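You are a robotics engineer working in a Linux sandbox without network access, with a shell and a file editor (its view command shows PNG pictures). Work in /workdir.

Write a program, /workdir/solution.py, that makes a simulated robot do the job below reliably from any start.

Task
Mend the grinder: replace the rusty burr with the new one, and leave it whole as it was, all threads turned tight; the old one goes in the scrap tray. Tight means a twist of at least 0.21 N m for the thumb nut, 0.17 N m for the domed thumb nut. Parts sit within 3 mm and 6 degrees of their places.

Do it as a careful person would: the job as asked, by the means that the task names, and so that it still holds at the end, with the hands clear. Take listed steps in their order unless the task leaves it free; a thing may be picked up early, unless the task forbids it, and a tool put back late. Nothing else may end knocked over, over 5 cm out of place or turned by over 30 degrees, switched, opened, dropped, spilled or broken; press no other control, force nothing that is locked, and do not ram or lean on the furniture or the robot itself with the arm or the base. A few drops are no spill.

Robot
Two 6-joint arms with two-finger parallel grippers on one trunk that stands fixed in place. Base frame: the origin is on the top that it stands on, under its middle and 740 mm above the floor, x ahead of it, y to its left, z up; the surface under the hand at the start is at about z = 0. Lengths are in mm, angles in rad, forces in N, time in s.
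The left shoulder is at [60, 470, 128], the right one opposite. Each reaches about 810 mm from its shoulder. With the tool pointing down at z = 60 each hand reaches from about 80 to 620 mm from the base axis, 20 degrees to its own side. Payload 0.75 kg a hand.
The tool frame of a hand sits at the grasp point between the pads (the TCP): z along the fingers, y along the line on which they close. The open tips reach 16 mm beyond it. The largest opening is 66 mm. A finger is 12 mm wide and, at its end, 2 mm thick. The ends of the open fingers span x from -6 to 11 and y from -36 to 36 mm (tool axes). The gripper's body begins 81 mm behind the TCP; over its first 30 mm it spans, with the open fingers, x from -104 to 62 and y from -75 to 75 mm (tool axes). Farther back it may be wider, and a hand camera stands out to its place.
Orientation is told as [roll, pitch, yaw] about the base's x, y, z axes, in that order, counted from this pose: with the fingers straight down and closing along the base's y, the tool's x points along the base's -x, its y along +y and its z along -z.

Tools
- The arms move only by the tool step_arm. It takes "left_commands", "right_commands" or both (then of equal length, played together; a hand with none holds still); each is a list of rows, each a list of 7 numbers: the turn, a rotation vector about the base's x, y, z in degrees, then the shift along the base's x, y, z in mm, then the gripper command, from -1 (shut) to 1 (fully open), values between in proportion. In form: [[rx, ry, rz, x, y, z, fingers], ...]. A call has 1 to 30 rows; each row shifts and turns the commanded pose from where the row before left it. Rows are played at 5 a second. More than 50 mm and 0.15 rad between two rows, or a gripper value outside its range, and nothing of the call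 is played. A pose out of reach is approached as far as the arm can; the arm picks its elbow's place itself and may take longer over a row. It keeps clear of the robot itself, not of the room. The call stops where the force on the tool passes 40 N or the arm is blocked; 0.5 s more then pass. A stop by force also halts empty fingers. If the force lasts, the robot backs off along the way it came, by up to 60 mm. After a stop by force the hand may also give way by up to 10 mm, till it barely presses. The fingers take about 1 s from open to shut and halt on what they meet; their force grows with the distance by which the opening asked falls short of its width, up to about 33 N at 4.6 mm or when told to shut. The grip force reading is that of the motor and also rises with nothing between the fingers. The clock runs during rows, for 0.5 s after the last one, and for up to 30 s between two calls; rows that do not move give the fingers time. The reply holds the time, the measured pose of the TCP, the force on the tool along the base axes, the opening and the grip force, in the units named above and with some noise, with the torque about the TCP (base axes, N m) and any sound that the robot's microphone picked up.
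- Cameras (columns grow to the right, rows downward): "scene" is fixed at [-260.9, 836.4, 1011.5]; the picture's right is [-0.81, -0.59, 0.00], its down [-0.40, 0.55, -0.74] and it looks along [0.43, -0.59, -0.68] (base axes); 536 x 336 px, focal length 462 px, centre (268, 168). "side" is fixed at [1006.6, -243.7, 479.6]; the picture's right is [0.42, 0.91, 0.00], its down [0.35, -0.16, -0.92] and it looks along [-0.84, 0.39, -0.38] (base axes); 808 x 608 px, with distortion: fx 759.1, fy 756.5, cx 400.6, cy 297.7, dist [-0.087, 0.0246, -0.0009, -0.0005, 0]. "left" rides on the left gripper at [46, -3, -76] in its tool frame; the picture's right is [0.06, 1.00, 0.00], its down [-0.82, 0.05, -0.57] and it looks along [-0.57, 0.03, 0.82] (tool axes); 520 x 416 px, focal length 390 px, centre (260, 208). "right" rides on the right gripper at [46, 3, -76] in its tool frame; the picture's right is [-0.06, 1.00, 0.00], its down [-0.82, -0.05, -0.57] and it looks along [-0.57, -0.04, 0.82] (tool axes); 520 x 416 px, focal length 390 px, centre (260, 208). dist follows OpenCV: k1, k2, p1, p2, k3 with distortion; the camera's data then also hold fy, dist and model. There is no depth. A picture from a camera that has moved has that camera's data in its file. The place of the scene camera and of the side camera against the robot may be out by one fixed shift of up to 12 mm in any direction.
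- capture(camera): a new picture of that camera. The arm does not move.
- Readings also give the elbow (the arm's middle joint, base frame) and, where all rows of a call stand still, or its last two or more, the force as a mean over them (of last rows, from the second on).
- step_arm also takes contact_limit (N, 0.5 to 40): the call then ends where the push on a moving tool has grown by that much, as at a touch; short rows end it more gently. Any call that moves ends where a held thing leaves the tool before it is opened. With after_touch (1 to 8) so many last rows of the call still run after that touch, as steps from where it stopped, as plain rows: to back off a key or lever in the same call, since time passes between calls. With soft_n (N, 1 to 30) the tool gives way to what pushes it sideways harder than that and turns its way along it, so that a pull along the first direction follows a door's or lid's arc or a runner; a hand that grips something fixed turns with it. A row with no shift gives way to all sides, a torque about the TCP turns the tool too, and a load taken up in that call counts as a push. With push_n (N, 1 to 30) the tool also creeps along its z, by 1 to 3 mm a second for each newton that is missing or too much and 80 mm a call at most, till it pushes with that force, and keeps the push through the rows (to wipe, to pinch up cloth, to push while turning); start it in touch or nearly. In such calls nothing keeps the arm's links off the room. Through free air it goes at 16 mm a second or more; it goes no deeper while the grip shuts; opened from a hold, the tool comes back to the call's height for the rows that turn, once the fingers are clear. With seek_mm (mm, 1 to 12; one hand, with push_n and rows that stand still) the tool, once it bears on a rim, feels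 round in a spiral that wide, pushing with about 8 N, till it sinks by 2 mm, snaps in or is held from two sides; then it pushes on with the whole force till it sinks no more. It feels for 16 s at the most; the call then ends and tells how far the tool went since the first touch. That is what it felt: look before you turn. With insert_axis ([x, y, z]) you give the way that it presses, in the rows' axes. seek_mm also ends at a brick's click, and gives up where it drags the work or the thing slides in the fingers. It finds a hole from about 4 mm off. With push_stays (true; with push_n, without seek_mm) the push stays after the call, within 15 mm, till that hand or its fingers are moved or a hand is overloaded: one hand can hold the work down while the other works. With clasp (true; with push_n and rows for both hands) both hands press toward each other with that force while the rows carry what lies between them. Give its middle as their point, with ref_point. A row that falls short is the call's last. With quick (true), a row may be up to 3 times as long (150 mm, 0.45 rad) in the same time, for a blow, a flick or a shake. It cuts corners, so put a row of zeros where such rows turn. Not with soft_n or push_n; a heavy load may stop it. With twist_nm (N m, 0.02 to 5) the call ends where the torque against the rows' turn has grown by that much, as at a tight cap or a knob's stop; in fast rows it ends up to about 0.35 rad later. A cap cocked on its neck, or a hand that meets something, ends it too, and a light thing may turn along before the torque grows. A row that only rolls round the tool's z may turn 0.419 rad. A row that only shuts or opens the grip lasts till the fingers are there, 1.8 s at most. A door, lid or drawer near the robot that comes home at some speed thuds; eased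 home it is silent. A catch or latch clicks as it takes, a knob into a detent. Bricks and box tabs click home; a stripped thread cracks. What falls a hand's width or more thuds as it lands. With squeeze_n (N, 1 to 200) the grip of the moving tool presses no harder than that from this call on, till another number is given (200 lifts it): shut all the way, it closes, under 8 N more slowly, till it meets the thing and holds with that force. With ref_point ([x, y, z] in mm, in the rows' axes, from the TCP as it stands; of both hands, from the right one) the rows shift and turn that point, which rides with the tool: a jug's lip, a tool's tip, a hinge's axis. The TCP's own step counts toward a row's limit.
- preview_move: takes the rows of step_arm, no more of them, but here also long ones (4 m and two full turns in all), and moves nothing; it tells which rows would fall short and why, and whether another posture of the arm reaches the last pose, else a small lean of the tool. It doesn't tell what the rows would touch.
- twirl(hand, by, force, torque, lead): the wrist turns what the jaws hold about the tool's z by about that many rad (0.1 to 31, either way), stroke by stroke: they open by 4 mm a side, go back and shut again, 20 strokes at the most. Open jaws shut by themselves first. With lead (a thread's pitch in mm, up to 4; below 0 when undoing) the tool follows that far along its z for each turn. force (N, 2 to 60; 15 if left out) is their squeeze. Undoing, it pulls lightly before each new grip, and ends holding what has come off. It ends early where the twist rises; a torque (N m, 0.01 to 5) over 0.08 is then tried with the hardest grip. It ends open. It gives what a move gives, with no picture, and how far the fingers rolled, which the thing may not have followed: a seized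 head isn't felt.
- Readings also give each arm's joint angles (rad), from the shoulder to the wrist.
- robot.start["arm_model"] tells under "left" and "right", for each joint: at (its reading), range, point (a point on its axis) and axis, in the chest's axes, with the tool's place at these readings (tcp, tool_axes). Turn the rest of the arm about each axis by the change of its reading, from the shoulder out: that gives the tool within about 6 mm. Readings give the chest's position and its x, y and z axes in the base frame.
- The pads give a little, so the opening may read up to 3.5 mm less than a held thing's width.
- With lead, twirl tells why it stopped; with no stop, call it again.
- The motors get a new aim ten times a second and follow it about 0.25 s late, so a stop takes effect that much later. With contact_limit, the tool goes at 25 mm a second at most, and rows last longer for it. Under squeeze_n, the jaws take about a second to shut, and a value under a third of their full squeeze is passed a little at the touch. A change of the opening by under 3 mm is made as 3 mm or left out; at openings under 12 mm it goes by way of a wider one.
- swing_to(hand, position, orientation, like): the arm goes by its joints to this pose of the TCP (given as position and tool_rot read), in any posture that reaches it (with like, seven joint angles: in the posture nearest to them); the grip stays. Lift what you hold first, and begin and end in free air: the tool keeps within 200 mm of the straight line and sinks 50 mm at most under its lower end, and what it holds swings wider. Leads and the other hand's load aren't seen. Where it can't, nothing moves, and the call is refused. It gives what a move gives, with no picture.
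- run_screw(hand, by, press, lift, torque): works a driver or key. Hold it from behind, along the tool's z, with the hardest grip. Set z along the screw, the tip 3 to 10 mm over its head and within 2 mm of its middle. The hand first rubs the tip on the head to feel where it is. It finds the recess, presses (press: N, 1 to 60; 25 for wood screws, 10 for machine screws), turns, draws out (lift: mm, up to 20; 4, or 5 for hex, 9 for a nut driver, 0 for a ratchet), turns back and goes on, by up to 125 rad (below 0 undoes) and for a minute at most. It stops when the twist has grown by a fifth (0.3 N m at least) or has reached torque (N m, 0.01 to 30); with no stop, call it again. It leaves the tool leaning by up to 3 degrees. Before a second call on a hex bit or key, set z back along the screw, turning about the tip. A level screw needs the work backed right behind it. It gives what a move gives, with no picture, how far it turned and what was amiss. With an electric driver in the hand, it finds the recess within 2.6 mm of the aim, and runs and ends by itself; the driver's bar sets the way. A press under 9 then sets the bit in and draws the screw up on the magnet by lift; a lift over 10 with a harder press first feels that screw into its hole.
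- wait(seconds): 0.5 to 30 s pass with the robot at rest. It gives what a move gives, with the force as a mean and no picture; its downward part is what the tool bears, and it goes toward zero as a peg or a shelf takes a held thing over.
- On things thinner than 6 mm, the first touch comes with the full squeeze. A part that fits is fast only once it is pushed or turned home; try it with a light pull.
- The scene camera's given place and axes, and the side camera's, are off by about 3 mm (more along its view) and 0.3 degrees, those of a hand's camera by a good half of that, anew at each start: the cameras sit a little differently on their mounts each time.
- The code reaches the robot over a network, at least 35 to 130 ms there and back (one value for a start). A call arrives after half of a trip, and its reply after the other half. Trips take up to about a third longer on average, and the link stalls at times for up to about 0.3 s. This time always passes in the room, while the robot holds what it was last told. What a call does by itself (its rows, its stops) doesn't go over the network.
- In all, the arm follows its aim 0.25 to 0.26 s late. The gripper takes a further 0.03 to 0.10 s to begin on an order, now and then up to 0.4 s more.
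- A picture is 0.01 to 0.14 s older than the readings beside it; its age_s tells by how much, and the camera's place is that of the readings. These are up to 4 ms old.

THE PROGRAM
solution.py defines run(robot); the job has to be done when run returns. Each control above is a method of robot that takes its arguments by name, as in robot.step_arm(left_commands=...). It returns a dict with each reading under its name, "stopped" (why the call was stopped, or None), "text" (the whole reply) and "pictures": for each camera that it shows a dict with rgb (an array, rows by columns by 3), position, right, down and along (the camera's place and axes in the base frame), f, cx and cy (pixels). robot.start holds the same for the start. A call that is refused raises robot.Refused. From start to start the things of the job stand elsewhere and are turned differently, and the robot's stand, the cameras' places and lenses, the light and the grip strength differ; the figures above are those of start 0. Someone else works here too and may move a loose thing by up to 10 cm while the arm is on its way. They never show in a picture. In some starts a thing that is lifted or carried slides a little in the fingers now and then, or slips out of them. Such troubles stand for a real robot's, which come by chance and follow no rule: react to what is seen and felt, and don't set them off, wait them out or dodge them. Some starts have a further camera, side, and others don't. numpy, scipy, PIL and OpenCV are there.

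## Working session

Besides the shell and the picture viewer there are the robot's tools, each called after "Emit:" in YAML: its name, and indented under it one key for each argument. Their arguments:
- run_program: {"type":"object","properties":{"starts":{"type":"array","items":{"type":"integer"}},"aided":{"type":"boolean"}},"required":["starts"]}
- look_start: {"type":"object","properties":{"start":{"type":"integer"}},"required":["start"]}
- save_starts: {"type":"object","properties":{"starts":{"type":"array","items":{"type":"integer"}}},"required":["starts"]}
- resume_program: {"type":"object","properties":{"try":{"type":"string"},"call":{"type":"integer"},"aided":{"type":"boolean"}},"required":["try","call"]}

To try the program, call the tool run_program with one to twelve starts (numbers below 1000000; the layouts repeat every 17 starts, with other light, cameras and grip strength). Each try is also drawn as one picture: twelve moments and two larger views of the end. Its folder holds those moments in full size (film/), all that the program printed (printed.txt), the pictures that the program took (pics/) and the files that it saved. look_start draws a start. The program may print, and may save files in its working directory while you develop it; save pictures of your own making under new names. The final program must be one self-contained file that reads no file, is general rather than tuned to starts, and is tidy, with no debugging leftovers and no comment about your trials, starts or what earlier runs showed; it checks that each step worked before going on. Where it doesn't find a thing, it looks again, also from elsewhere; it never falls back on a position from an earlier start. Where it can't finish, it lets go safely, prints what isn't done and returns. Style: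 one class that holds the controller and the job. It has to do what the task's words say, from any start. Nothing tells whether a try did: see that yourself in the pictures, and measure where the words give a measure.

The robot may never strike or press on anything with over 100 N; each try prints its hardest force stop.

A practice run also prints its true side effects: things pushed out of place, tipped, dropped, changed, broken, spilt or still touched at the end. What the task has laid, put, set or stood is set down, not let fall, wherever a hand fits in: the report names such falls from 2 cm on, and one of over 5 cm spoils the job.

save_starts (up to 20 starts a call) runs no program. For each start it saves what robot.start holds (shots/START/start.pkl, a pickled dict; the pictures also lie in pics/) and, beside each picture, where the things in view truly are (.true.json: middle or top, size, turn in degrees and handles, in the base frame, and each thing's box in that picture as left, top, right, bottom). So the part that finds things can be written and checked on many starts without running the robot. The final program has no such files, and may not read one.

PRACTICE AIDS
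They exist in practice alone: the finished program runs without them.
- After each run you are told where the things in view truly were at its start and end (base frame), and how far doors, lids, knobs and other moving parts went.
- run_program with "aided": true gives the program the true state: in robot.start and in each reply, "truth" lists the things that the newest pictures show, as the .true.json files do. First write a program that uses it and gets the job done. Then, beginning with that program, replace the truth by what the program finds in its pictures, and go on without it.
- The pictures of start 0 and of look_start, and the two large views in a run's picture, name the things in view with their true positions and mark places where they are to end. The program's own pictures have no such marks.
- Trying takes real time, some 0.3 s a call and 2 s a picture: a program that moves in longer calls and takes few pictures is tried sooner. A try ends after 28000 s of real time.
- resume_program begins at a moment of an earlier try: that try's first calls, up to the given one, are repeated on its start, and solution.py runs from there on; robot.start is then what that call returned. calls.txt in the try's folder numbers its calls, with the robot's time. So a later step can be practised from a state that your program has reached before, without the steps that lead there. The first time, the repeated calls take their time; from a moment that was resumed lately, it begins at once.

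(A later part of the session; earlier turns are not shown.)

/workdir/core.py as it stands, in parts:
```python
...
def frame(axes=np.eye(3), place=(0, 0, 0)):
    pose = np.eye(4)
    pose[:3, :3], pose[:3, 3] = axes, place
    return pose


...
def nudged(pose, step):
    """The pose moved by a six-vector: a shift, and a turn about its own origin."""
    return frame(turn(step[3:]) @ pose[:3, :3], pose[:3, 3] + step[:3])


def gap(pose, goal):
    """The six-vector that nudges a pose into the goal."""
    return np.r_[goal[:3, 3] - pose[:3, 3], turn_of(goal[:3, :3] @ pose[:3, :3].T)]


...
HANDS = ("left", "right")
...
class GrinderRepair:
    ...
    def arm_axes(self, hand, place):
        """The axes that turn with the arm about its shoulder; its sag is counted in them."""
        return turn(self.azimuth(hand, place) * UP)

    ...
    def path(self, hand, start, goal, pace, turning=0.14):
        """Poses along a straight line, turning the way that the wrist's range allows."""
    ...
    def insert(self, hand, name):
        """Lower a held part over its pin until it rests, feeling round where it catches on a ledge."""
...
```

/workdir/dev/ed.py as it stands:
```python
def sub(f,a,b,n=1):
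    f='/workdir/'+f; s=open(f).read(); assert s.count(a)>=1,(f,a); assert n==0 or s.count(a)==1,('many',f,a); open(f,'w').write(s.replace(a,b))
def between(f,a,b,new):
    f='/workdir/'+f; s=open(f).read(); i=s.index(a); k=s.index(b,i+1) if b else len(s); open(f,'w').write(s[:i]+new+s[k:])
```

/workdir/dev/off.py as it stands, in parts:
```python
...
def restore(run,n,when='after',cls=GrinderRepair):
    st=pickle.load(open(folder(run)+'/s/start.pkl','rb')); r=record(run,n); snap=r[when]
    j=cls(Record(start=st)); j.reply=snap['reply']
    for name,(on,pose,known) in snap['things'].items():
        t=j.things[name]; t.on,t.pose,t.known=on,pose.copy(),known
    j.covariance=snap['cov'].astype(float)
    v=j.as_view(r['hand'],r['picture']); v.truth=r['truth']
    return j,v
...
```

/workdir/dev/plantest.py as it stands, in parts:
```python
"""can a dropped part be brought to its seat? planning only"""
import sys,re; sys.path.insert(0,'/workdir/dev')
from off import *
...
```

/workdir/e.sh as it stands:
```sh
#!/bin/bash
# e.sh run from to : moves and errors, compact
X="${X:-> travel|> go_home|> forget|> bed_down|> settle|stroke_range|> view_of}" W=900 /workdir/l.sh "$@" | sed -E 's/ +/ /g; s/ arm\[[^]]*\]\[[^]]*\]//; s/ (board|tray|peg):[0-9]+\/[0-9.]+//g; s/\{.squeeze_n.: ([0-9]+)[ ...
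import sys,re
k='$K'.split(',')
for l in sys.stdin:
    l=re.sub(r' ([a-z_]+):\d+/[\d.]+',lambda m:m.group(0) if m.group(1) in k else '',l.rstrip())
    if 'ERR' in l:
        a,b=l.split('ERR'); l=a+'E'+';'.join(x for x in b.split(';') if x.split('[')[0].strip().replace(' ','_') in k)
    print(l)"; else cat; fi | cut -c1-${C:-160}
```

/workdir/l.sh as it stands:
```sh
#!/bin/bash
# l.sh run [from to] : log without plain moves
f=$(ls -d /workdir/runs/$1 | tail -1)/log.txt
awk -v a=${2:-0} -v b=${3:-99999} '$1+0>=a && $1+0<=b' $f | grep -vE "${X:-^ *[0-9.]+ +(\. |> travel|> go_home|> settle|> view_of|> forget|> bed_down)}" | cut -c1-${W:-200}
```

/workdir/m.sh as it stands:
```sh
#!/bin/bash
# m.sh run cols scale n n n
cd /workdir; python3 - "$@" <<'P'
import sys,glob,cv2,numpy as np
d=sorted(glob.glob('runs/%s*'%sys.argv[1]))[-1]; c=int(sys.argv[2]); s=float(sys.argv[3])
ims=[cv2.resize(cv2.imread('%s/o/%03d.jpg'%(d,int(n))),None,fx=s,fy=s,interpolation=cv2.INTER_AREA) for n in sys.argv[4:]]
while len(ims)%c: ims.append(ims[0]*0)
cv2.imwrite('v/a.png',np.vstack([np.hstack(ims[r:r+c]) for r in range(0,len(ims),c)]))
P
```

```bash
cd /workdir && K=crank C=170 ./e.sh 019_start26 346 520 | grep -vE "^ ?[0-9.]+ \. " | head -50; K=crank C=230 ./e.sh 019_start26 1912 1926; K=ring C=170 ./e.sh 019_start28 1383 1425| head -24; K=first_nut C=170 ./e.sh 019_start30 2030 2300 | grep -vE "^ ?[0-9.]+ (\. |match)" | head -70
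```

```text
 346.2 DROP crank at [302.3 10.8 224.1]
 348.6 !! SETBACK dropped
 348.6 > recover()
 348.6 > put_away(left)
 348.6 > lower_away(left)
 348.6 > back_off(left)
 350.6 > search(crank, [303.3 10.3 224.4])
 355.6 match crank n=1152 reach 44 3.1s: 0.42[328.5 -78.3 100.6] 0.41[350.4 -21.9 98.4] 0.40[324.3 -69.7 100.6]
 355.6 match crank n=60 reach 6 0.2s: 0.34[329.7 -80.5 100.6] 0.34[323.1 -67.6 100.6] 0.33[320.7 20.2 98.4]
 355.6 > examine(crank, [329.7 -80.5 100.6], 0.66)
 355.6 #51 l E
 369.8 > follow(_, body)
 369.8 match body n=1 reach 4 0.4s: 0.47[294.9 21.7 92.0]
 369.8 match body n=11 reach 64 0.2s: 0.47[295.8 20.9 92.0] 0.42[294.9 21.6 92.0] 0.36[297.5 21.4 92.0]
 369.8 match crank n=288 reach 44 1.0s: 0.33[340.5 -17.3 22.6] 0.33[339.1 -21.2 22.6] 0.32[342.7 -19.3 22.6]
 369.8 match crank n=60 reach 6 0.1s: 0.51[348.2 -7.4 22.6] 0.37[350.2 -23.3 22.6] 0.35[346.3 -23.4 20.4]
 369.8 #52 r crank:65/0.42 E
 380.1 > follow(_, body)
 380.1 match body n=1 reach 4 0.4s: 0.40[295.2 23.6 92.0]
 380.1 match body n=11 reach 64 0.2s: 0.42[295.3 22.9 92.0] 0.29[292.9 20.6 92.0] 0.29[298.7 25.2 92.0]
 380.1 match crank n=288 reach 44 1.0s: 0.34[351.2 -23.8 29.9] 0.34[337.3 -19.0 22.6] 0.33[340.6 -24.6 22.6]
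 380.1 match crank n=60 reach 6 0.1s: 0.40[336.5 -23.4 22.6] 0.38[338.9 -30.3 20.4] 0.36[343.7 -23.1 22.6]
 380.1 match crank n=288 reach 44 0.9s: 0.34[375.0 -16.6 100.6] 0.34[376.0 -8.0 100.6] 0.33[368.2 -22.3 100.6]
 380.1 match crank n=60 reach 6 0.2s: 0.36[385.4 -8.7 100.6] 0.32[376.8 -15.8 100.6] 0.30[368.9 -22.2 100.6]
 380.1 match crank n=288 reach 44 0.9s: 0.40[377.5 -32.7 124.6] 0.31[382.7 -13.4 124.6] 0.28[379.9 -21.0 122.4]
 380.1 match crank n=60 reach 6 0.2s: 0.38[388.5 -11.8 124.6] 0.34[388.6 -13.6 124.6] 0.29[395.9 -18.1 122.4]
 380.1 match crank n=144 reach 4 0.3s: 0.19[310.2 -7.5 171.9] 0.18[326.9 12.2 182.9] 0.17[308.2 -8.2 171.9]
 380.1 #53 r crank:15/0.35 E
 391.6 match crank n=288 reach 44 1.1s: 0.23[330.3 -16.5 20.4] 0.22[330.2 -15.9 20.4] 0.21[329.0 -10.6 29.9]
 391.6 match crank n=60 reach 6 0.1s: 0.34[354.1 -11.1 22.6] 0.33[357.4 -12.3 22.6] 0.30[359.8 -16.6 22.6]
 391.6 match crank n=144 reach 4 0.2s: 0.15[318.0 -2.0 171.9] 0.11[311.5 -3.4 182.9] 0.10[306.7 -5.7 171.9]
 391.6 < examine = False
 391.6 > examine(crank, [350.4 -21.9 98.4], 0.66)
 391.6 #54 r crank:35/0.25 E
 398.8 match crank n=288 reach 44 1.1s: 0.64[368.2 -1.2 22.6] 0.61[360.9 -6.0 22.6] 0.58[340.7 -20.3 22.6]
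 398.8 match crank n=60 reach 6 0.2s: 0.63[368.2 -1.2 22.6] 0.61[360.9 -6.0 22.6] 0.57[354.2 -8.2 22.6]
 398.8 match crank n=288 reach 44 0.9s: 0.32[343.9 -30.2 100.6] 0.31[344.8 -6.6 100.6] 0.29[355.7 -49.2 100.6]
 398.8 match crank n=60 reach 6 0.2s: 0.38[341.9 -31.2 100.6] 0.34[345.9 -51.8 100.6] 0.32[328.6 -35.3 100.6]
 398.8 match crank n=288 reach 44 0.9s: 0.34[333.7 -39.2 124.6] 0.32[336.3 -19.1 124.6] 0.29[332.4 -20.2 124.6]
 398.8 match crank n=60 reach 6 0.2s: 0.45[331.3 -40.8 124.6] 0.36[342.1 -55.4 124.6] 0.34[324.4 -35.6 124.6]
 398.8 match crank n=288 reach 44 1.0s: 0.32[319.4 -51.9 158.6] 0.27[324.9 -28.7 158.6] 0.26[329.8 -34.1 158.6]
 398.8 match crank n=60 reach 6 0.2s: 0.38[317.5 -53.2 158.6] 0.33[310.6 -47.5 158.6] 0.33[332.0 -64.2 158.6]
 398.8 match crank n=144 reach 4 0.4s: 0.13[300.6 -9.9 182.9] 0.11[297.8 -7.9 182.9] 0.10[318.1 -2.2 182.9]
 398.8 #55 r crank:41/0.24 E
 410.4 match crank n=288 reach 44 0.9s: 0.18[291.1 -23.2 22.6] 0.17[341.0 17.2 22.6] 0.16[289.5 -5.5 20.4]
 410.4 match crank n=38 reach 6 0.1s: 0.28[342.7 24.7 22.6] 0.23[344.1 25.4 22.6] 0.21[291.1 -23.2 22.6]
 410.4 match crank n=288 reach 44 0.9s: 0.27[300.5 -32.4 100.6] 0.25[306.1 -43.7 100.6] 0.22[298.2 -30.4 100.6]
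 410.4 match crank n=60 reach 6 0.2s: 0.28[333.3 1.0 98.4] 0.22[333.4 0.6 100.6] 0.21[335.0 -0.1 100.6]
 410.4 match crank n=288 reach 44 0.9s: 0.28[312.9 -45.0 124.6] 0.24[315.7 -53.6 124.6] 0.23[302.8 -29.5 124.6]
 410.4 match crank n=60 reach 6 0.2s: 0.23[331.8 -12.2 124.6] 0.23[340.3 -7.8 124.6] 0.21[337.8 -10.6 124.6]
1920.6 . l35 [331.5 225.3 84.4] y-43 l35 F[5.4 -4.1 0.8] T-0.03 w20.4 miss[0.4 -1.4 -0.3][-0.1 -0.1 0.1]
1920.6 > follow(_, crank)
1920.6 match crank n=1 reach 4 0.1s: 0.05[304.0 207.2 65.8]
1920.6 match crank n=60 reach 10 0.3s: 0.26[305.1 201.6 71.7] 0.24[304.3 202.8 71.1] 0.24[304.6 203.8 70.7]
1920.6 #230 l crank:55/0.38 E crank[1.1 -3.0 9.8] y114.7 t136/94
1922.7 fix_aim [0.0 0.0 0.0] T0.03 REFUSED ['left hand out of reach, approached as far as the arm can: row 4 (row 4: joint 5 at its end (1 is at the shoulder); short by 4.0 mm and 0.087 rad)', "left joints allow a turn about the t
1922.7 . l17 [332.8 227.8 66.6] y-44 l58 F[-11.3 9.4 1.3] T0.03 w20.4
1922.7 !! SETBACK left hand out of reach, approached as far as the arm can
1922.7 > recover()
1922.7 > put_away(left)
1922.7 > lift(left, crank)
1923.8 fix_aim [0.0 0.0 0.0] T0.04 REFUSED ['left hand out of reach, approached as far as the arm can: row 2 (row 2: joint 5 at its end (1 is at the shoulder); short by 6.0 mm and 0.0 rad)', "left joints allow a turn about the too
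1923.8 . l14 [333.1 228.0 66.7] y-45 l58 F[-1.9 3.0 -0.6] T0.04 w20.4
1923.8 !! SETBACK left hand out of reach, approached as far as the arm can
1923.8 > lower_away(left)
1923.8 > sink(left, _, 0)
1925.7 fix_aim [0.0 0.0 0.0] T0.04 REFUSED ['left hand out of reach, approached as far as the arm can: row 6 (row 6: joint 5 at its end (1 is at the shoulder); short by 12.0 mm and 0.035 rad)', "left joints allow a turn about the 
1925.7 . l10 [341.1 227.6 69.9] y-45 l57 F[-4.1 3.7 -2.7] T0.04 w20.4
1925.7 !! SETBACK left hand out of reach, approached as far as the arm can
1925.7 > back_off(left)
1383.4 . l19 [278.8 81.0 223.2] y-59 l1 F[-6.3 13.2 -9.6] T-0.01 w51.7
1383.4 DROP ring at [277.4 83.3 208.6]
1384.4 . l1 [278.4 79.5 223.5] y-59 l1 F[-3.5 7.4 -3.2] T0.00 w58.8
1386.4 . l2 [278.1 79.4 224.4] y-59 l0 F[-5.8 10.0 -6.2] T0.00 w0.0
1386.4 !! SETBACK dropped
1386.4 > recover()
1386.4 > put_away(left)
1386.4 > lower_away(left)
1386.4 > back_off(left)
1387.2 . l1 [278.6 78.5 223.9] y-59 l0 F[-7.4 13.1 -5.6] T-0.02 w0.0
1388.9 . l1 [279.7 78.7 223.7] y-59 l0 F[-6.1 10.9 -5.5] T0.03 w63.2
1388.9 > search(ring, [276.8 81.8 209.8])
1392.5 . l15 [237.6 161.0 332.8] y-60 l0 F[1.4 -1.7 0.3] T0.01 w66.0 miss[4.3 -5.3 -2.8][0.2 0.1 -0.1]
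1392.5 match ring n=180 reach 44 0.5s: 0.57[197.7 60.8 38.4] 0.55[197.7 60.8 38.4] 0.50[196.8 42.6 38.4]
1392.5 match ring n=60 reach 6 0.1s: 0.57[197.7 60.8 38.4] 0.55[197.7 60.8 38.4] 0.54[196.8 42.6 38.4]
1392.5 > examine(ring, [197.7 60.8 38.4], 0.66)
1392.5 #218 l E
1397.8 . l18 [190.9 85.8 135.6] y-71 l0 F[-0.4 -0.5 -1.2] T0.00 w66.0 miss[0.1 4.5 -1.5][0.1 0.1 0.1]
1397.8 match ring n=146 reach 44 0.4s: 0.32[208.4 39.4 40.1] 0.30[208.3 34.5 40.1] 0.27[227.9 43.0 38.4]
1397.8 match ring n=60 reach 6 0.1s: 0.32[229.2 42.3 38.4] 0.31[206.3 39.6 40.1] 0.27[232.1 38.4 38.4]
1397.8 #219 l ring:89/0.47 E
1403.0 . l18 [184.6 42.7 136.6] y-8 l0 F[-1.2 3.6 -1.9] T-0.04 w66.0 miss[-1.1 -0.4 -2.2][0.3 -0.2 -0.1]
1403.0 match ring n=146 reach 44 0.4s: 0.51[224.5 53.4 40.1] 0.49[224.0 37.6 40.1] 0.26[233.1 33.8 38.4]
1403.0 match ring n=60 reach 6 0.1s: 0.40[223.4 51.7 40.1] 0.39[223.0 36.8 40.1] 0.28[228.2 34.6 39.1]
2043.0 #346 l first_nut:122/0.81 E first nut[2.0 3.1 0.1] t179/180
2045.5 #347 l first_nut:134/0.82 E first nut[2.0 3.1 0.2] t179/180
2048.0 #348 l first_nut:152/0.83 E first nut[2.0 3.2 0.2] t179/180
2050.5 #349 l first_nut:172/0.83 E first nut[2.0 3.2 0.2] t179/180
2051.8 > lift(left, first nut)
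2054.8 > set_down(left, first nut, _)
2054.8 #350 l first_nut:149/0.80 E first nut[1.8 3.1 0.7] t179/180
2054.8 !! SETBACK there is no place for the first nut
2054.8 > recover()
2054.8 > put_away(left)
2054.8 > lift(left, first nut)
2058.8 > set_down(left, first nut, _)
2058.8 #351 l first_nut:147/0.82 E first nut[2.0 3.6 0.2] t178/179
2064.8 #352 l first_nut:149/0.77 E first nut[1.2 2.9 1.9] t178/178
2067.6 > sink(left, _, -16)
2072.6 < sink = False
2072.6 > let_go(left, first nut, None)
2080.0 > search(first nut, [425.1 350.7 21.6])
2080.0 > examine(first nut, [425.1 350.7 21.6], 0.66)
2085.6 #353 l first_nut:133/0.88
2090.8 #354 l first_nut:133/0.87
2098.3 #355 l first_nut:134/0.88 E first nut[2.7 3.0 -0.8] t179/180
2104.6 < examine = True
2104.6 < search = True
2104.6 > lower_away(left)
2104.6 > back_off(left)
2104.6 #356 l first_nut:133/0.88 E first nut[2.6 3.0 -0.9] t179/180
2112.3 > bring(first nut, _)
2112.3 target tilt 0/0 rough 0
2112.3 plan first nut 1.1s: none
2112.3 target tilt 0/0 rough 0
2112.3 plan first nut 1.3s: none
2112.3 target tilt 15/0 rough 0
2112.3 plan first nut 1.3s: none
2112.3 target tilt 30/0 rough 0
2112.3 plan first nut 1.2s: none
2112.3 target tilt 95/0 rough 0
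2112.3 plan first nut 1.3s: left yaw -60 lean 29
2112.3 > take(left, first nut, [3.1 5.4 -1.3])
2112.3 > approach(left, first nut, _, 20)
2123.3 #357 l first_nut:122/0.77 E first nut[2.6 3.0 -0.8] t179/180
2125.8 #358 l first_nut:131/0.83 E first nut[2.6 3.0 -0.7] t179/180
2128.5 #359 l first_nut:150/0.82 E first nut[2.6 3.0 -0.7] t179/180
2131.0 #360 l first_nut:174/0.84 E first nut[2.6 3.1 -0.7] t179/180
2134.2 > lift(left, first nut)
2137.2 > set_down(left, first nut, _)
2137.2 #361 l first_nut:162/0.83 E first nut[2.0 3.6 -0.3] t180/180
2149.2 > follow(_, first nut)
2149.2 #362 l first_nut:157/0.57 E first nut[4.4 -0.3 -1.1] t96/96
2152.4 > sink(left, _, -16)
2157.1 < sink = False
2157.1 > let_go(left, first nut, None)
2163.9 > search(first nut, [254.3 -25.6 25.5])
2163.9 > examine(first nut, [254.3 -25.6 25.5], 0.66)
2180.6 #363 r first_nut:127/0.57 E
2185.8 #364 r first_nut:124/0.61 E
2193.5 #365 r first_nut:125/0.89 E first nut[1.6 0.1 0.1] t90/90
2200.2 < examine = True
2200.2 < search = True
2200.2 target tilt 0/0 rough 0
2200.2 plan first nut 1.2s: none
2200.2 target tilt 0/0 rough 0
2200.2 plan first nut 0.7s: right yaw -29 lean 40
2200.2 > take(right, first nut, [-9.6 -0.0 21.8])
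2200.2 > approach(right, first nut, _, 20)
2200.2 #366 r first_nut:84/0.89 E first nut[1.9 0.1 -0.4] t90/90
2208.9 #367 r first_nut:119/0.88 E first nut[1.6 -0.0 0.2] t90/90
2211.7 #368 r first_nut:135/0.95 E first nut[1.6 0.0 0.2] t90/90
2214.4 #369 r first_nut:154/0.94 E first nut[1.6 -0.0 0.2] t90/90
2216.9 #370 r first_nut:167/0.95 E first nut[1.6 -0.0 0.2] t90/90
```

```bash
cd /workdir && ./m.sh 019_start26 4 0.62 51 55 58 60 225 229 230 100 && cp v/a.png v/b.png && ./m.sh 019_start28 3 0.75 218 219 220 221 222 223; grep -n "crank" runs/019_start26/log.txt | grep -E "ERR|examine|search|plan" | awk '$2>400' | sed -E 's/ +/ /g; s/arm\[[^]]*\]\[[^]]*\].*crank:/crank:/; s/ERR.*crank\[/E[/' | cut -c1-110 | awk 'NR<22 || /plan|search/'
```

```text
537: 410.4 #56 r crank:100/0.14 ERR body[-2.7 -5.5 0.0] y0.1; new burr[-2.4 -6.4 -0.0] t0/0; domed nut[-2.8 -5
584: 430.7 #57 l crank:106/0.77 E[-2.8 -5.3 -0.2] y178.8 t165/167; tray[-3.0 -7.1 -0.7] y0.3 t0/0
591: 446.1 plan crank 0.4s: none
593: 446.1 plan crank 0.4s: none
595: 446.1 plan crank 2.4s: none
597: 446.1 plan crank 0.4s: none
599: 446.1 plan crank 2.3s: none
601: 446.1 plan crank 0.4s: none
603: 446.1 plan crank 2.1s: none
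605: 446.1 plan crank 0.3s: none
607: 446.1 plan crank 2.3s: left yaw 136 lean 50
612: 446.1 #58 l crank:85/0.82 E[-2.8 -5.3 0.7] y178.8 t165/167; tray[-2.9 -7.1 -0.7] y0.3 t0/0
620: 469.3 #59 l crank:43/0.46 E[-1.2 6.1 0.7] y-179.8 t165/167; tray[-2.7 -7.2 -0.7] y0.4 t0/0
626: 473.0 #60 l crank:35/0.34 ERR body[-3.4 5.8 0.0] y0.7; tray[-2.6 -7.3 -0.7] y0.4 t0/0
636: 480.6 > search(crank, [334.0 13.7 101.7])
647: 490.5 > examine(crank, [332.5 2.5 98.4], 0.66)
691: 501.9 #62 l crank:79/0.41 ERR body[-2.7 -4.9 0.0] y0.3; tray[-2.3 -7.0 -0.7] y0.5 t0/0
736: 513.4 #63 l crank:118/0.30 ERR body[-2.8 -4.6 0.0] y0.3; domed nut[-2.9 -5.0 -1.0] t0/0; tray[-2.4 -7.0 -
783: 529.6 #64 l crank:95/0.85 E[-2.9 -4.9 -2.0] y178.9 t167/167; tray[-2.2 -6.9 -0.7] y0.5 t0/0
790: 545.9 plan crank 0.4s: none
792: 545.9 plan crank 0.4s: none
794: 545.9 plan crank 2.4s: none
796: 545.9 plan crank 0.4s: none
798: 545.9 plan crank 2.3s: none
800: 545.9 plan crank 0.3s: none
802: 545.9 plan crank 2.2s: none
804: 545.9 plan crank 0.3s: none
806: 545.9 plan crank 2.1s: none
808: 545.9 plan crank 0.3s: none
810: 545.9 plan crank 2.1s: none
812: 545.9 plan crank 0.2s: left yaw 33 lean 3
851: 610.8 > search(crank, [422.0 163.3 15.3])
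909: 635.0 plan crank 0.1s: none
911: 635.0 plan crank 0.2s: none
913: 635.0 plan crank 5.8s: none
915: 635.0 plan crank 0.1s: none
917: 635.0 plan crank 4.7s: none
919: 635.0 plan crank 0.1s: none
921: 635.0 plan crank 4.4s: none
923: 635.0 plan crank 0.1s: none
925: 635.0 plan crank 4.3s: none
927: 635.0 plan crank 0.1s: none
929: 635.0 plan crank 4.3s: none
931: 635.0 plan crank 0.1s: left yaw -56 lean 3
968: 696.6 > search(crank, [403.5 182.8 18.2])
1032: 721.4 plan crank 0.1s: none
1034: 721.4 plan crank 0.1s: none
1036: 721.4 plan crank 5.1s: none
1038: 721.4 plan crank 0.1s: none
1040: 721.4 plan crank 4.5s: none
1042: 721.4 plan crank 0.1s: none
1044: 721.4 plan crank 4.2s: none
1046: 721.4 plan crank 0.1s: none
1048: 721.4 plan crank 4.1s: none
1050: 721.4 plan crank 0.1s: none
1052: 721.4 plan crank 4.2s: none
1054: 721.4 plan crank 0.1s: left yaw -27 lean 3
1091: 780.3 > search(crank, [403.0 182.8 19.3])
1153: 804.7 plan crank 0.1s: none
1155: 804.7 plan crank 0.1s: none
1157: 804.7 plan crank 5.1s: none
1159: 804.7 plan crank 0.1s: none
1161: 804.7 plan crank 4.4s: none
1163: 804.7 plan crank 0.1s: none
1165: 804.7 plan crank 4.4s: none
1167: 804.7 plan crank 0.1s: none
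1169: 804.7 plan crank 4.3s: none
1171: 804.7 plan crank 0.1s: none
1173: 804.7 plan crank 4.2s: none
1175: 804.7 plan crank 0.1s: left yaw -27 lean 3
1213: 861.3 > search(crank, [423.8 162.9 29.8])
2911:1864.6 plan crank 0.1s: none
2913:1864.6 plan crank 0.2s: none
2915:1864.6 plan crank 5.2s: none
2917:1864.6 plan crank 0.1s: none
2919:1864.6 plan crank 4.4s: none
2921:1864.6 plan crank 0.1s: none
2923:1864.6 plan crank 4.3s: none
2925:1864.6 plan crank 0.1s: none
2927:1864.6 plan crank 4.2s: left yaw 13 lean 40
2986:1926.6 > search(crank, [304.2 206.4 56.1])
4493:2788.1 plan crank 0.0s: none
4495:2788.1 plan crank 0.0s: none
4497:2788.1 plan crank 2.8s: left yaw -57 lean 30[ WARN:0@0.027] global loadsave.cpp:275 findDecoder imread_('runs/019_start28/o/223.jpg'): can't open/read file: check file path/integrity
Traceback (most recent call last):
  File "<stdin>", line 3, in <module>
cv2.error: OpenCV(4.12.0) /io/opencv/modules/imgproc/src/resize.cpp:4208: error: (-215:Assertion failed) !ssize.empty() in function 'resize'
```

View /workdir/v/b.png

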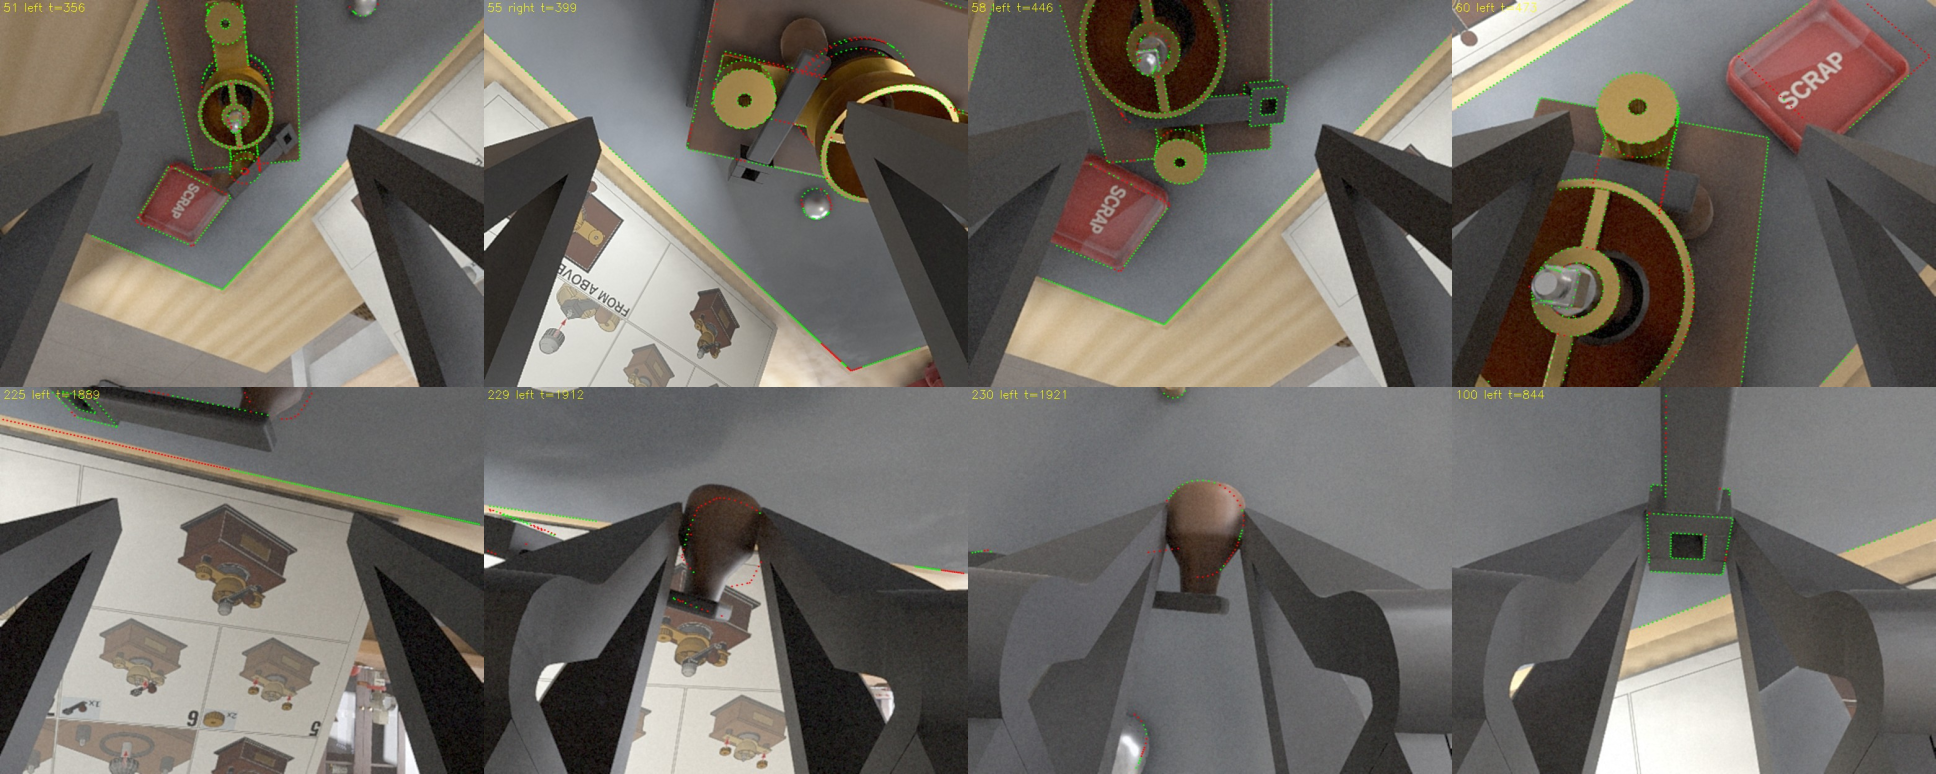

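View /workdir/v/a.png

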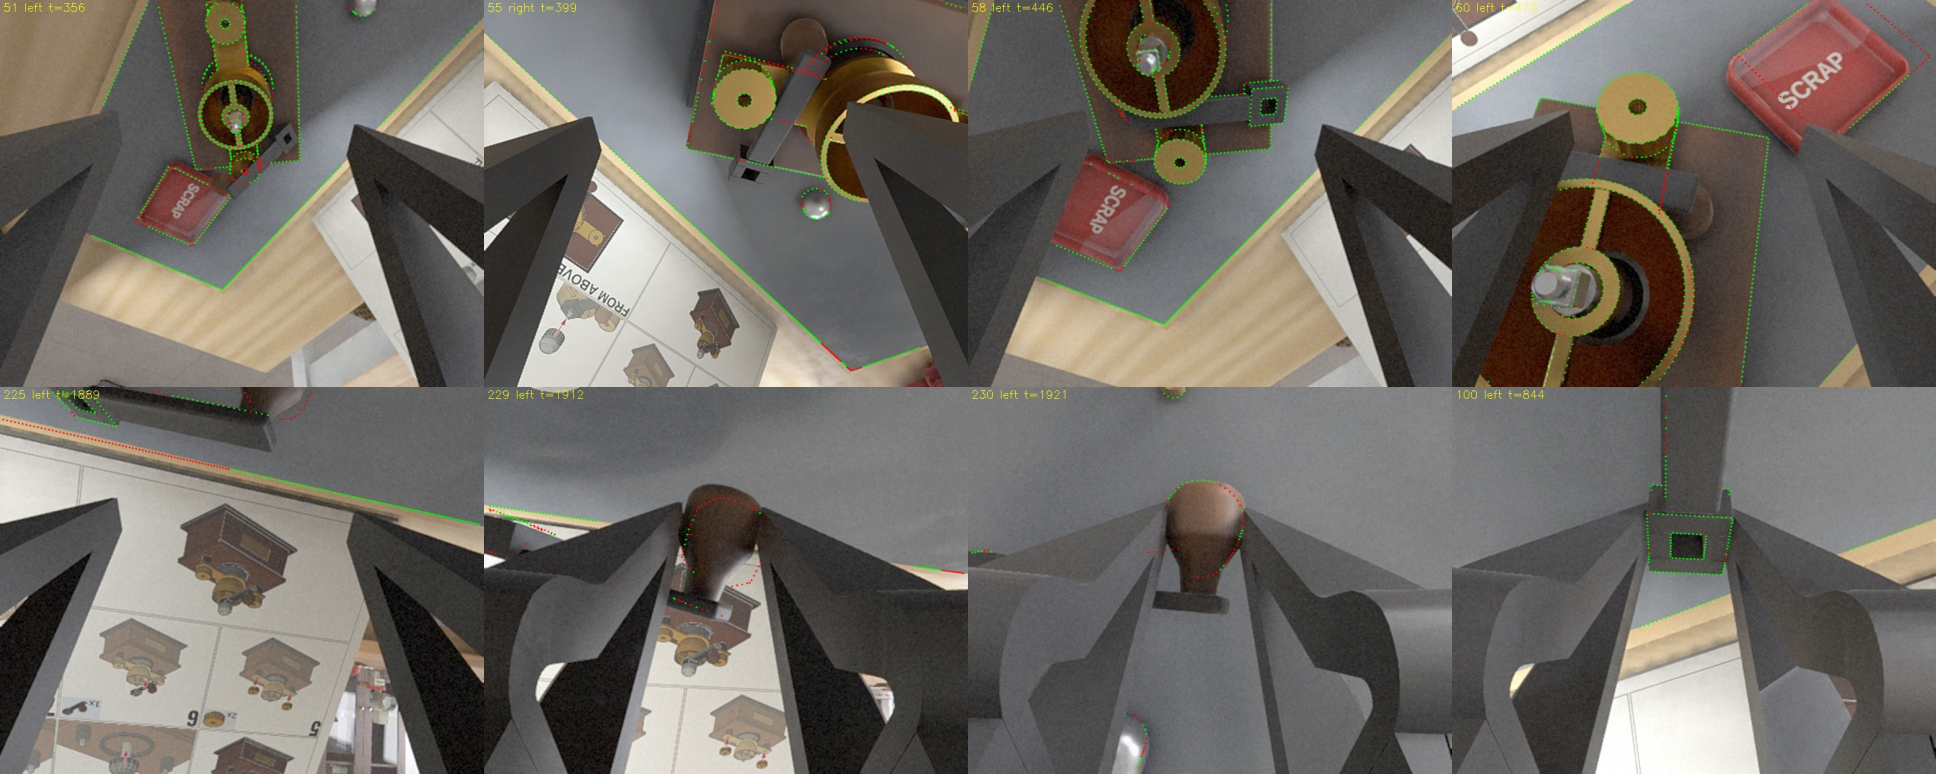

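```bash
cd /workdir && python - <<'E'
import sys; sys.path.insert(0,'/workdir/dev')
from ed import *
sub('dev/off.py',"""    j.covariance=snap['cov'].astype(float)
""","""    cov=snap['cov'].astype(float)
    if len(cov)==len(j.covariance): j.covariance=cov
    else:
        idx=np.concatenate([np.arange(len(j.covariance))[j.things[n].slot] for n in snap['things']]); j.covariance*=0; j.covariance[np.ix_(idx,idx)]=cov
        for h in HANDS: j.things[h].pose=nudged(frame(),(gap(frame(),j.things[h].pose).reshape(2,3)@j.arm_axes(h,j.reply[h+'_position']).T).ravel())
""")
E
./m.sh 019_start28 3 0.75 219 220 221; cat p2_shapes.py | sed -n '/^def resting/,$p' ; awk '$1>630 && $1<636' runs/019_start26/log.txt | grep "#" | cut -c1-200; awk '$1>716 && $1<722' runs/019_start26/log.txt | grep "#" | cut -c1-200;  awk '$1>800 && $1<805' runs/019_start26/log.txt | grep "#" | cut -c1-200; cat dev/plantest.py
```

```text
def resting(shape, attitude):
    """A thing in this attitude on level ground, with its middle over the origin."""
    lying = frame(attitude[:3, :3])
    return frame(place=-carry(lying, shape.middle) * (1, 1, 0) - (carry(lying, shape.cloud)[:, 2].min() - 0.3) * UP) @ lying


FULL_OPENING = 66.0
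GAPE = 10.5
FINGER_TIP = 17.0
PAD = 12.5
# The tool's pose, fingers down, with the middle of its pads at the origin.
PINCH = frame(TOOL_DOWN) @ frame(place=(-3, 0, -PAD))
PALM = [block(30, 80, -118, -76), block(36, 40, -235, -76), block(42, 28, -145, -90, x=-67), block(22, 28, -110, -61, x=44)]
PALM_POINTS = surface(PALM, 200)

 635.0     #75 l arm[0.7 -4.0 0.6][3.5 1.8 1.4] board:119/0.97 crank:120/0.78 domed_nut:43/0.74  ERR crank[-2.5 -5.3 -0.5] y-179.7 t162/163; domed nut[-2.8 -5.0 -1.1] t0/0
 721.4     #85 l arm[0.2 -2.2 1.7][3.2 1.7 1.2] board:115/0.97 crank:120/0.83 domed_nut:39/0.70  ERR crank[-2.3 -3.9 0.2] y-179.1 t162/163; domed nut[-2.7 -4.5 -1.2] t0/0
 804.7     #95 l arm[-0.9 -1.3 3.3][3.1 1.8 1.2] board:116/0.97 body:2/0.33 crank:119/0.84 domed_nut:39/0.73  ERR crank[-2.7 -2.8 1.0] y-179.1 t163/163; domed nut[-3.0 -4.1 -1.2] t1/0
"""can a dropped part be brought to its seat? planning only"""
import sys,re; sys.path.insert(0,'/workdir/dev')
from off import *
from multiprocessing import Pool
RUNS=['018_start2','018_start4','018_start5','018_start10','017_start14','017_start13']
def state(run,text):
    L=open(folder(run)+'/log.txt').read(); i=L.index(': '+text); n=int(re.findall(r' #(\d+) ',L[:i])[-1])
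    j,v=restore(run,n); j.keep_off=[carry(j.where('peg'),SHAPES['peg'].cloud)] if j.things['peg'].known else []; j.handled=set(PARTS)
    for h in HANDS:
        if j.held(h): j.hand_over(j.held(h),None,spread())
    return j
def lay(j,name,spot,rest,yaw):
    sh=PARTS[name].shape
    return upright(*spot,yaw)@frame(place=-carry(rest,sh.middle)*(1,1,0)-(carry(rest,sh.cloud)[:,2].min()-.3)*UP)@rest
def case(seed):
    rng=np.random.default_rng(seed); name=rng.choice(['new burr','ring','first nut','second nut','crank','domed nut','first nut','domed nut']); run=rng.choice(RUNS)
    j=state(run,'put on the '+name); sh=PARTS[name].shape; home=j.middle(name); B=j.where('body'); j.forget(name)
    while True:
        kind=rng.choice(['lid','near','near','home'])
        if kind=='lid': spot=carry(B,(rng.uniform(-78,78),rng.uniform(-50,50),0))
        else:
            spot=(B[:3,3] if kind=='near' else home)+np.r_[rng.normal(0,95 if kind=='near' else 45,2),0]; spot[2]=j.ground(spot)
        rests=[r for r in sh.rests if not (name=='new burr' and abs(tilt_of(r)-.52)<.05)]
        pose=lay(j,name,spot,rests[rng.integers(len(rests))],rng.uniform(0,6.28)); pts=carry(pose,sh.cloud)
        if all(g.min()>.5 for g in j.gaps(name,pts)) and j.before_leaflet(pts)>0 and distance_to(sh.solids,carry(inverse(pose),j.obstacles(name))).min()>.5 and j.headroom(pts)>-1: break
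    j.enter(name,None,pose,spread(1)); t0=time.process_time(); story=[]
    gapmin=min(g.min() for g in j.gaps(name,pts[pts[:,2]>spot[2]+4]))
    ok=SIM(j,name,story,rng)
    return ok,'%4d %-11s %-10s %-4s t%3.0f at%s gap%3.0f leaf%3.0f %4.1fs %s %s'%(seed,run,name,kind,np.degrees(tilt_of(pose)),f1(spot),gapmin,j.before_leaflet(pts),time.process_time()-t0,'OK ' if ok else 'BAD',' '.join(story))
def SIM(j,name,story,rng):
    target=partial(j.its_seat,name)
    for _ in range(ATTEMPTS):
        if j.plan(name,target()): return True
        try: halfway,(hand,grip)=j.detour(name,target().places[0,:3,3])
        except Setback: return False
        rough=not np.isclose(j.grips(name),grip).all((1,2)).any()
        pose=j.placement(hand,name,grip,halfway(),j.obstacles(name)).pose; t=np.degrees(tilt_of(pose))
        story.append('%s%s l%.0f>t%.0f'%('ROUGH ' if rough else '',hand[0],180-np.degrees(tilt_of(j.where(name)@grip)),t))
        sh=PARTS[name].shape; m=carry(pose,sh.middle); m[2]=12
        if t<50: pose=lay(j,name,m,frame(),yaw_of(pose))
        elif halfway().tilt:
            if name=='crank': pose=upright(*m)@resting(sh,swung(pose,unit(np.cross(UP,pose[:3,2]))*np.radians(90-t),m))
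            else: pose=lay(j,name,m,sh.rests[2 if name=='new burr' else 1],bearing(pose[:3,2]))
        j.enter(name,None,pose,spread(1))
    return False
def OLD(j,name,story,rng):
    target=partial(j.its_seat,name)
    for _ in range(ATTEMPTS):
        if j.plan(name,target()): return True
        for tilt in np.radians([0, 15, 30, 95, 110]):
            h=j.aside(name,tilt,target().places[0,:3,3]); plan=j.plan(name,h) if tilt < max(tilt_of(j.where(name)) - 0.7, 0.1) else None
            if plan: break
        else: return False
        pose=j.placement(plan[0],name,plan[1],h,j.obstacles(name)).pose; t=np.degrees(tilt)
        story.append('%s l%.0f>t%.0f'%(plan[0][0],180-np.degrees(tilt_of(j.where(name)@plan[1])),t))
        if t>1: pose=lay(j,name,np.r_[pose[:2,3],12],frame() if t<50 else PARTS[name].shape.rests[2 if name=='new burr' else 1],bearing(pose[:3,2]))
        j.enter(name,None,pose,spread(1))
    return False
if not hasattr(GrinderRepair,'detour'): SIM=OLD
if __name__=='__main__':
    with Pool(2) as pool: R=pool.map(case,[int(a) for a in sys.argv[2:]] or range(int(sys.argv[1])),1)
    print(sum(r[0] for r in R),len(R))
    for ok,s in R:
        if not ok or s.count('>')>2 or sys.argv[2:]: print(s)
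```

View /workdir/v/a.png

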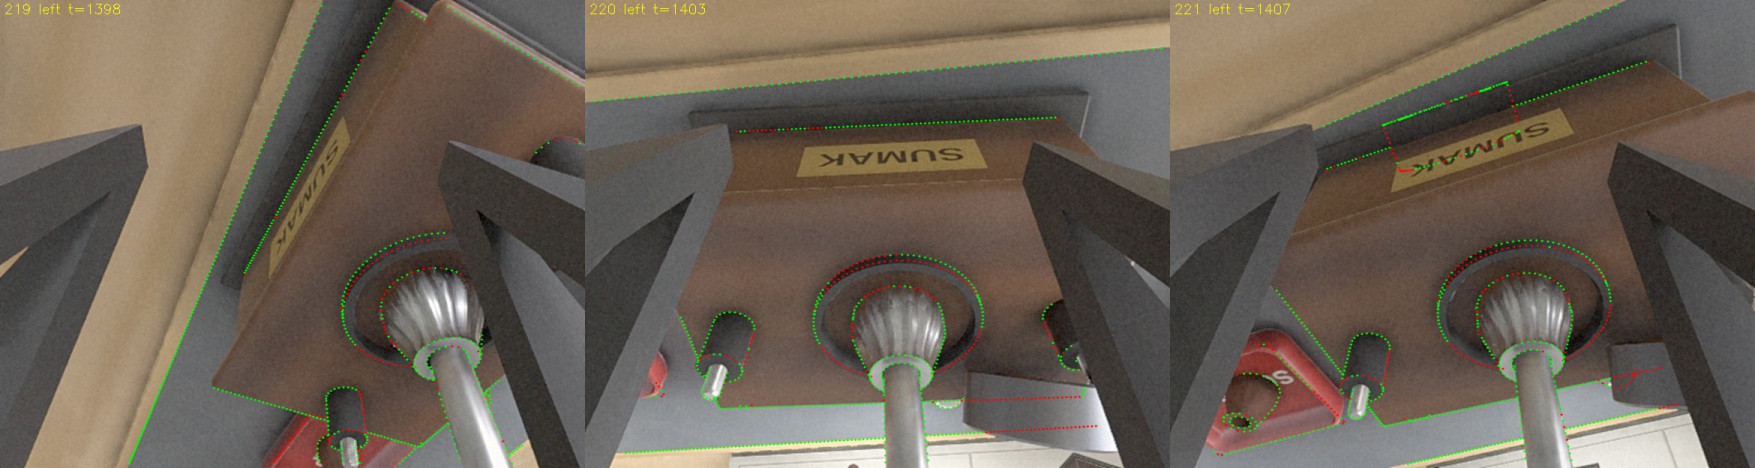

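```bash
cd /workdir && cat p4_pics.py; K=ring C=170 ./e.sh 019_start28 1403 1412; cat dev/exam.py
```

```text
# ---------------------------------------------------------------------------- pictures

WIDEST_SLIDE = 64
LIKELY = 0.2


def develop(picture):
    """A picture as lightness and warmth of colour, whose steps a colour cast leaves alone."""
    rgb = picture["rgb"].astype(np.float32)
    layers = np.dstack([0.25 * np.sqrt(rgb.mean(2) + 4), np.log((rgb[..., 0] + 14) / (rgb[..., 2] + 14))])
    return Record(rgb=rgb, layers=cv2.GaussianBlur(layers, (0, 0), 0.8), f=picture["f"],
                  centre=np.array([picture["cx"], picture["cy"]]) - 0.5, size=np.array(rgb.shape[1::-1]),
                  maps={}, hits={}, masked=False, unexplained=np.ones(rgb.shape[:2], np.float32))


def project(view, camera, points):
    local = carry(inverse(camera), points)
    return view.f * local[..., :2] / np.maximum(local[..., 2:], 1e-3) + view.centre


def sample(image, pixels):
    pixels = pixels.astype(np.float32)
    return cv2.remap(image, pixels[..., 0], pixels[..., 1], cv2.INTER_LINEAR, borderMode=cv2.BORDER_REPLICATE)


def step_strength(steps, contrast):
    """Size of steps in (lightness, warmth), and whether they have the expected sense."""
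    size = np.hypot(steps[..., 0], steps[..., 1])
    return size, ((steps * contrast).sum(-1) >= 0.25 * size * np.abs(contrast).sum(-1))


def crossings(view, seen, reach):
    """Offset and strength of the picture's edges along the normal through each model point."""
    offsets = np.arange(-reach - 2, reach + 3)
    pixels = seen.pixels[:, None] + offsets[:, None] * seen.normals[:, None]
    sideways = 1.5 * seen.normals[:, None, ::-1] * (-1, 1)
    profile = sum(sample(view.layers, pixels + k * sideways) for k in (-1, 0, 1)) / 3
    size, right_sense = step_strength(profile[:, :-2] - profile[:, 2:], CONTRAST[seen.contrast][:, None])
    before, here, after = size[:, :-2], size[:, 1:-1], size[:, 2:]
    peak = (here >= before) & (here > after) & right_sense[:, 1:-1]
    fraction = np.clip(0.5 * (before - after) / np.minimum(before - 2 * here + after, -1e-6), -0.5, 0.5)
    return offsets[2:-2] + fraction, np.where(peak, np.clip((here - 0.03) / 0.15, 0, 1), 0)


def edge_map(view, direction, contrast):
    """How well each pixel's surroundings show an edge facing one of 16 directions."""
    if (direction, contrast) not in view.maps:
        if "slopes" not in view.maps:
            view.maps["slopes"] = [cv2.Sobel(view.layers, cv2.CV_32F, *order) / 4 for order in ((1, 0), (0, 1))]
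        across, down = view.maps["slopes"]
        c, s = heading(direction * np.pi / 8)[:2].astype(np.float32)
        size, right_sense = step_strength(-c * across - s * down, CONTRAST[contrast].astype(np.float32))
        purity = size ** 2 / ((across ** 2 + down ** 2).sum(2) + 1e-6)
        score = np.clip((size - 0.04) / 0.15, 0, 1) * purity ** 4 * right_sense * view.unexplained
        score = cv2.GaussianBlur(cv2.dilate(score, np.ones((3, 3), np.uint8)), (0, 0), 1.0)
        view.maps[direction, contrast] = np.pad(score - cv2.blur(score, (25, 25)) / 2, WIDEST_SLIDE)
    return view.maps[direction, contrast]


def slide(view, seen, reach):
    """The shift in pixels at which the model points lie best on edges, and their summed score."""
    total = np.zeros((reach + 1, reach + 1), np.float32)
    directions = np.round(bearing(seen.normals.T) * 8 / np.pi).astype(int) % 16
    for (u, v), direction, contrast in zip(np.round(seen.pixels).astype(int) + WIDEST_SLIDE - reach, directions, seen.contrast):
        total += edge_map(view, direction, contrast)[v:v + 2 * reach + 1:2, u:u + 2 * reach + 1:2]
    row, column = np.unravel_index(total.argmax(), total.shape)
    return 2.0 * np.array([column, row]) - reach, total[row, column]


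def score(guess):
    return guess.score


def distinct(guesses, shape, most):
    """The first of the guesses that aren't much like an earlier one."""
    marks, kept = shape.middle + 20 * np.array([-UP, UP, heading(0) * bool(shape.period)]), []
    for guess in guesses:
        if all(np.linalg.norm(carry(guess.pose, marks) - carry(other.pose, marks), axis=1).max() > 7 for other in kept):
            kept.append(guess)
    return kept[:most]


def support(views, names):
    """The share of these things' edges that the pictures bear out, and how many points that rests on."""
    hits = np.concatenate([view.hits.get(name, ()) for view, name in product(views, names)])
    return hits.sum() / (len(hits) + 4), len(hits)


def slip(pose, size):
    """Covariance of a held thing that may have slid along the fingers or swung about the pads, by about so much."""
    lever = np.eye(6)
    lever[:3, 3:] = np.cross(np.eye(3), pose[:3, 3] - PAD * UP).T
    return lever @ np.diag((size * np.r_[0.25, 0.1, 0.8, np.radians([0.3, 1.5, 0.9])]) ** 2) @ lever.T


1403.0 . l18 [184.6 42.7 136.6] y-8 l0 F[-1.2 3.6 -1.9] T-0.04 w66.0 miss[-1.1 -0.4 -2.2][0.3 -0.2 -0.1]
1403.0 match ring n=146 reach 44 0.4s: 0.51[224.5 53.4 40.1] 0.49[224.0 37.6 40.1] 0.26[233.1 33.8 38.4]
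1403.0 match ring n=60 reach 6 0.1s: 0.40[223.4 51.7 40.1] 0.39[223.0 36.8 40.1] 0.28[228.2 34.6 39.1]
1403.0 #220 l ring:106/0.53 E
1407.0 . l12 [188.2 49.2 137.2] y-25 l0 F[-1.3 3.1 -2.8] T0.01 w66.0 miss[-0.3 -0.7 -1.2][0.2 0.1 0.1]
1407.0 match ring n=146 reach 44 0.4s: 0.43[224.6 53.2 40.1] 0.41[224.3 52.7 40.1] 0.29[227.9 53.3 40.1]
1407.0 match ring n=60 reach 6 0.1s: 0.50[224.3 52.7 40.1] 0.48[224.6 53.2 40.1] 0.27[232.8 30.5 40.1]
1407.0 #221 l ring:109/0.68 E ring[-77.1 -57.2 -80.1] t73/39
1410.8 . l10 [188.2 46.1 132.0] y-25 l0 F[-1.4 3.0 -2.8] T-0.02 w66.0 miss[-1.1 0.0 -0.6][0.1 -0.1 0.1]
1410.8 < examine = True
1410.8 < search = True
1410.8 > bring(ring, _)
1410.8 target tilt 0/0 rough 0
1410.8 plan ring 0.4s: none
1410.8 target tilt 0/0 rough 0
1410.8 plan ring 0.4s: none
1410.8 target tilt 15/0 rough 0
1410.8 plan ring 0.4s: none
1410.8 target tilt 30/0 rough 0
1410.8 plan ring 0.4s: none
1410.8 target tilt 0/73 rough 0
1410.8 plan ring 0.4s: none
1410.8 target tilt 0/73 rough 1
1410.8 plan ring 1.4s: none
1410.8 #222 l ring:191/0.78 E ring[-77.2 -57.4 -80.4] t73/39
1410.8 !! SETBACK the fingers can't get at the ring
1410.8 > recover()
1410.8 > put_away(left)
1410.8 > lower_away(left)
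1410.8 > back_off(left)
"""replay recorded examine calls with the present code"""
import sys,re; sys.path.insert(0,'/workdir/dev')
from off import *
from multiprocessing import Pool
def cases(pattern):
    out=[]
    for f in sorted(glob.glob('/workdir/runs/%s/log.txt'%pattern)):
        L=open(f).read(); L=L[L.find('==== step 1 '):]
        for m in re.finditer(r'> examine\(([a-z ]*), \[([^]]*)\], ([\d.]*)\)\n(.*?)< examine = (\w+)',L,re.S):
            first=int(re.findall(r' #(\d+) ',L[:m.start()])[-1])+1; run=f.split('/')[-2]; t0=float(L[L.rfind('\n',0,m.start())+1:].split()[0])
            if record(run,first)['before']['reply']['clock']<=t0+.06: first+=1
            ns=list(range(first,first+m[4].count('> view_of')))
            if m[1] in PARTS and ns: out.append((f.split('/')[-2],m[1],np.array(m[2].split(),float),float(m[3]),ns,m[5]))
    return out
class Replay(GrinderRepair):
    def view_of(s,spot,distance,side=0,hand=None):
        if not s.ns: return None
        r=record(s.rn,s.ns.pop(0)); snap=r['before']; s.reply=snap['reply']; t=s.things[s.name]; keep=(t.on,t.pose,t.known); c=s.covariance[t.slot,t.slot].copy()
        for name,(on,pose,known) in snap['things'].items():
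            u=s.things[name]; u.on,u.pose,u.known=on,pose.copy(),known
        s.covariance=snap['cov'].astype(float); s.enter(s.name,keep[0],keep[1],c); t.known=keep[2]
        v=s.as_view(r['hand'],r['picture']); s.fit(v,s.known()); s.truths+=r['truth'] or []; s.last=v; return v
    def weigh(s,name,pose,views):
        g=super().weigh(name,pose,views); s.weighed.append((len(views),g)); return g
def work(c):
    run,name,mid,proof,ns,old=c; j,v=restore(run,ns[0],'before',Replay); j.rn,j.ns,j.name,j.truths,j.weighed=run,list(ns),name,[],[]; j.handled.add(name)
    t0=time.process_time(); ok=j.examine(name,mid,proof); t0=time.process_time()-t0
    others=[j.middle(n) for n in PARTS if n!=name and TRUE[n]==TRUE[name] and j.things[n].known]
    T=[t for t in j.truths if t['name']==TRUE[name] and all(np.linalg.norm(o-t['centre'])>10 for o in others)]; t=min(T,key=lambda t:np.linalg.norm(t['centre']-mid)) if T else None
    s='%-12s %-10s #%d+%d old %-5s new %-5s %4.1fs '%(run,name,ns[0],len(ns),old,ok,t0)
    s+='true d%.0f z%.0f t%.0f | '%(apart(t['centre'],mid),t['centre'][2],t.get('tilt',0)) if t else 'not in view | '
    if j.weighed:
        k=j.weighed[-1][0]
        for g in distinct(sorted([g for n,g in j.weighed if n==k],key=score,reverse=True),PARTS[name].shape,3):
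            m=carry(g.pose,PARTS[name].shape.middle); s+='%dv %.0f/%.2f e%.0f t%.0f%s; '%(k,g.score,g.share,np.linalg.norm(m-t['centre']) if t else -1,np.degrees(tilt_of(g.pose)),'' if j.can_lie(name,g.pose) else 'X')
    if ok: s+=' => e%s t%.0f'%(f1(j.middle(name)-t['centre']) if t else '?',np.degrees(tilt_of(j.where(name))))
    return s
if __name__=='__main__':
    C=[c for p in sys.argv[1:] for c in cases(p) if re.search(os.environ.get('N',''),c[0]+' '+c[1])]; print(len(C))
    with Pool(2) as pool:
        for s in pool.imap(work,C): print(s,flush=True)
```

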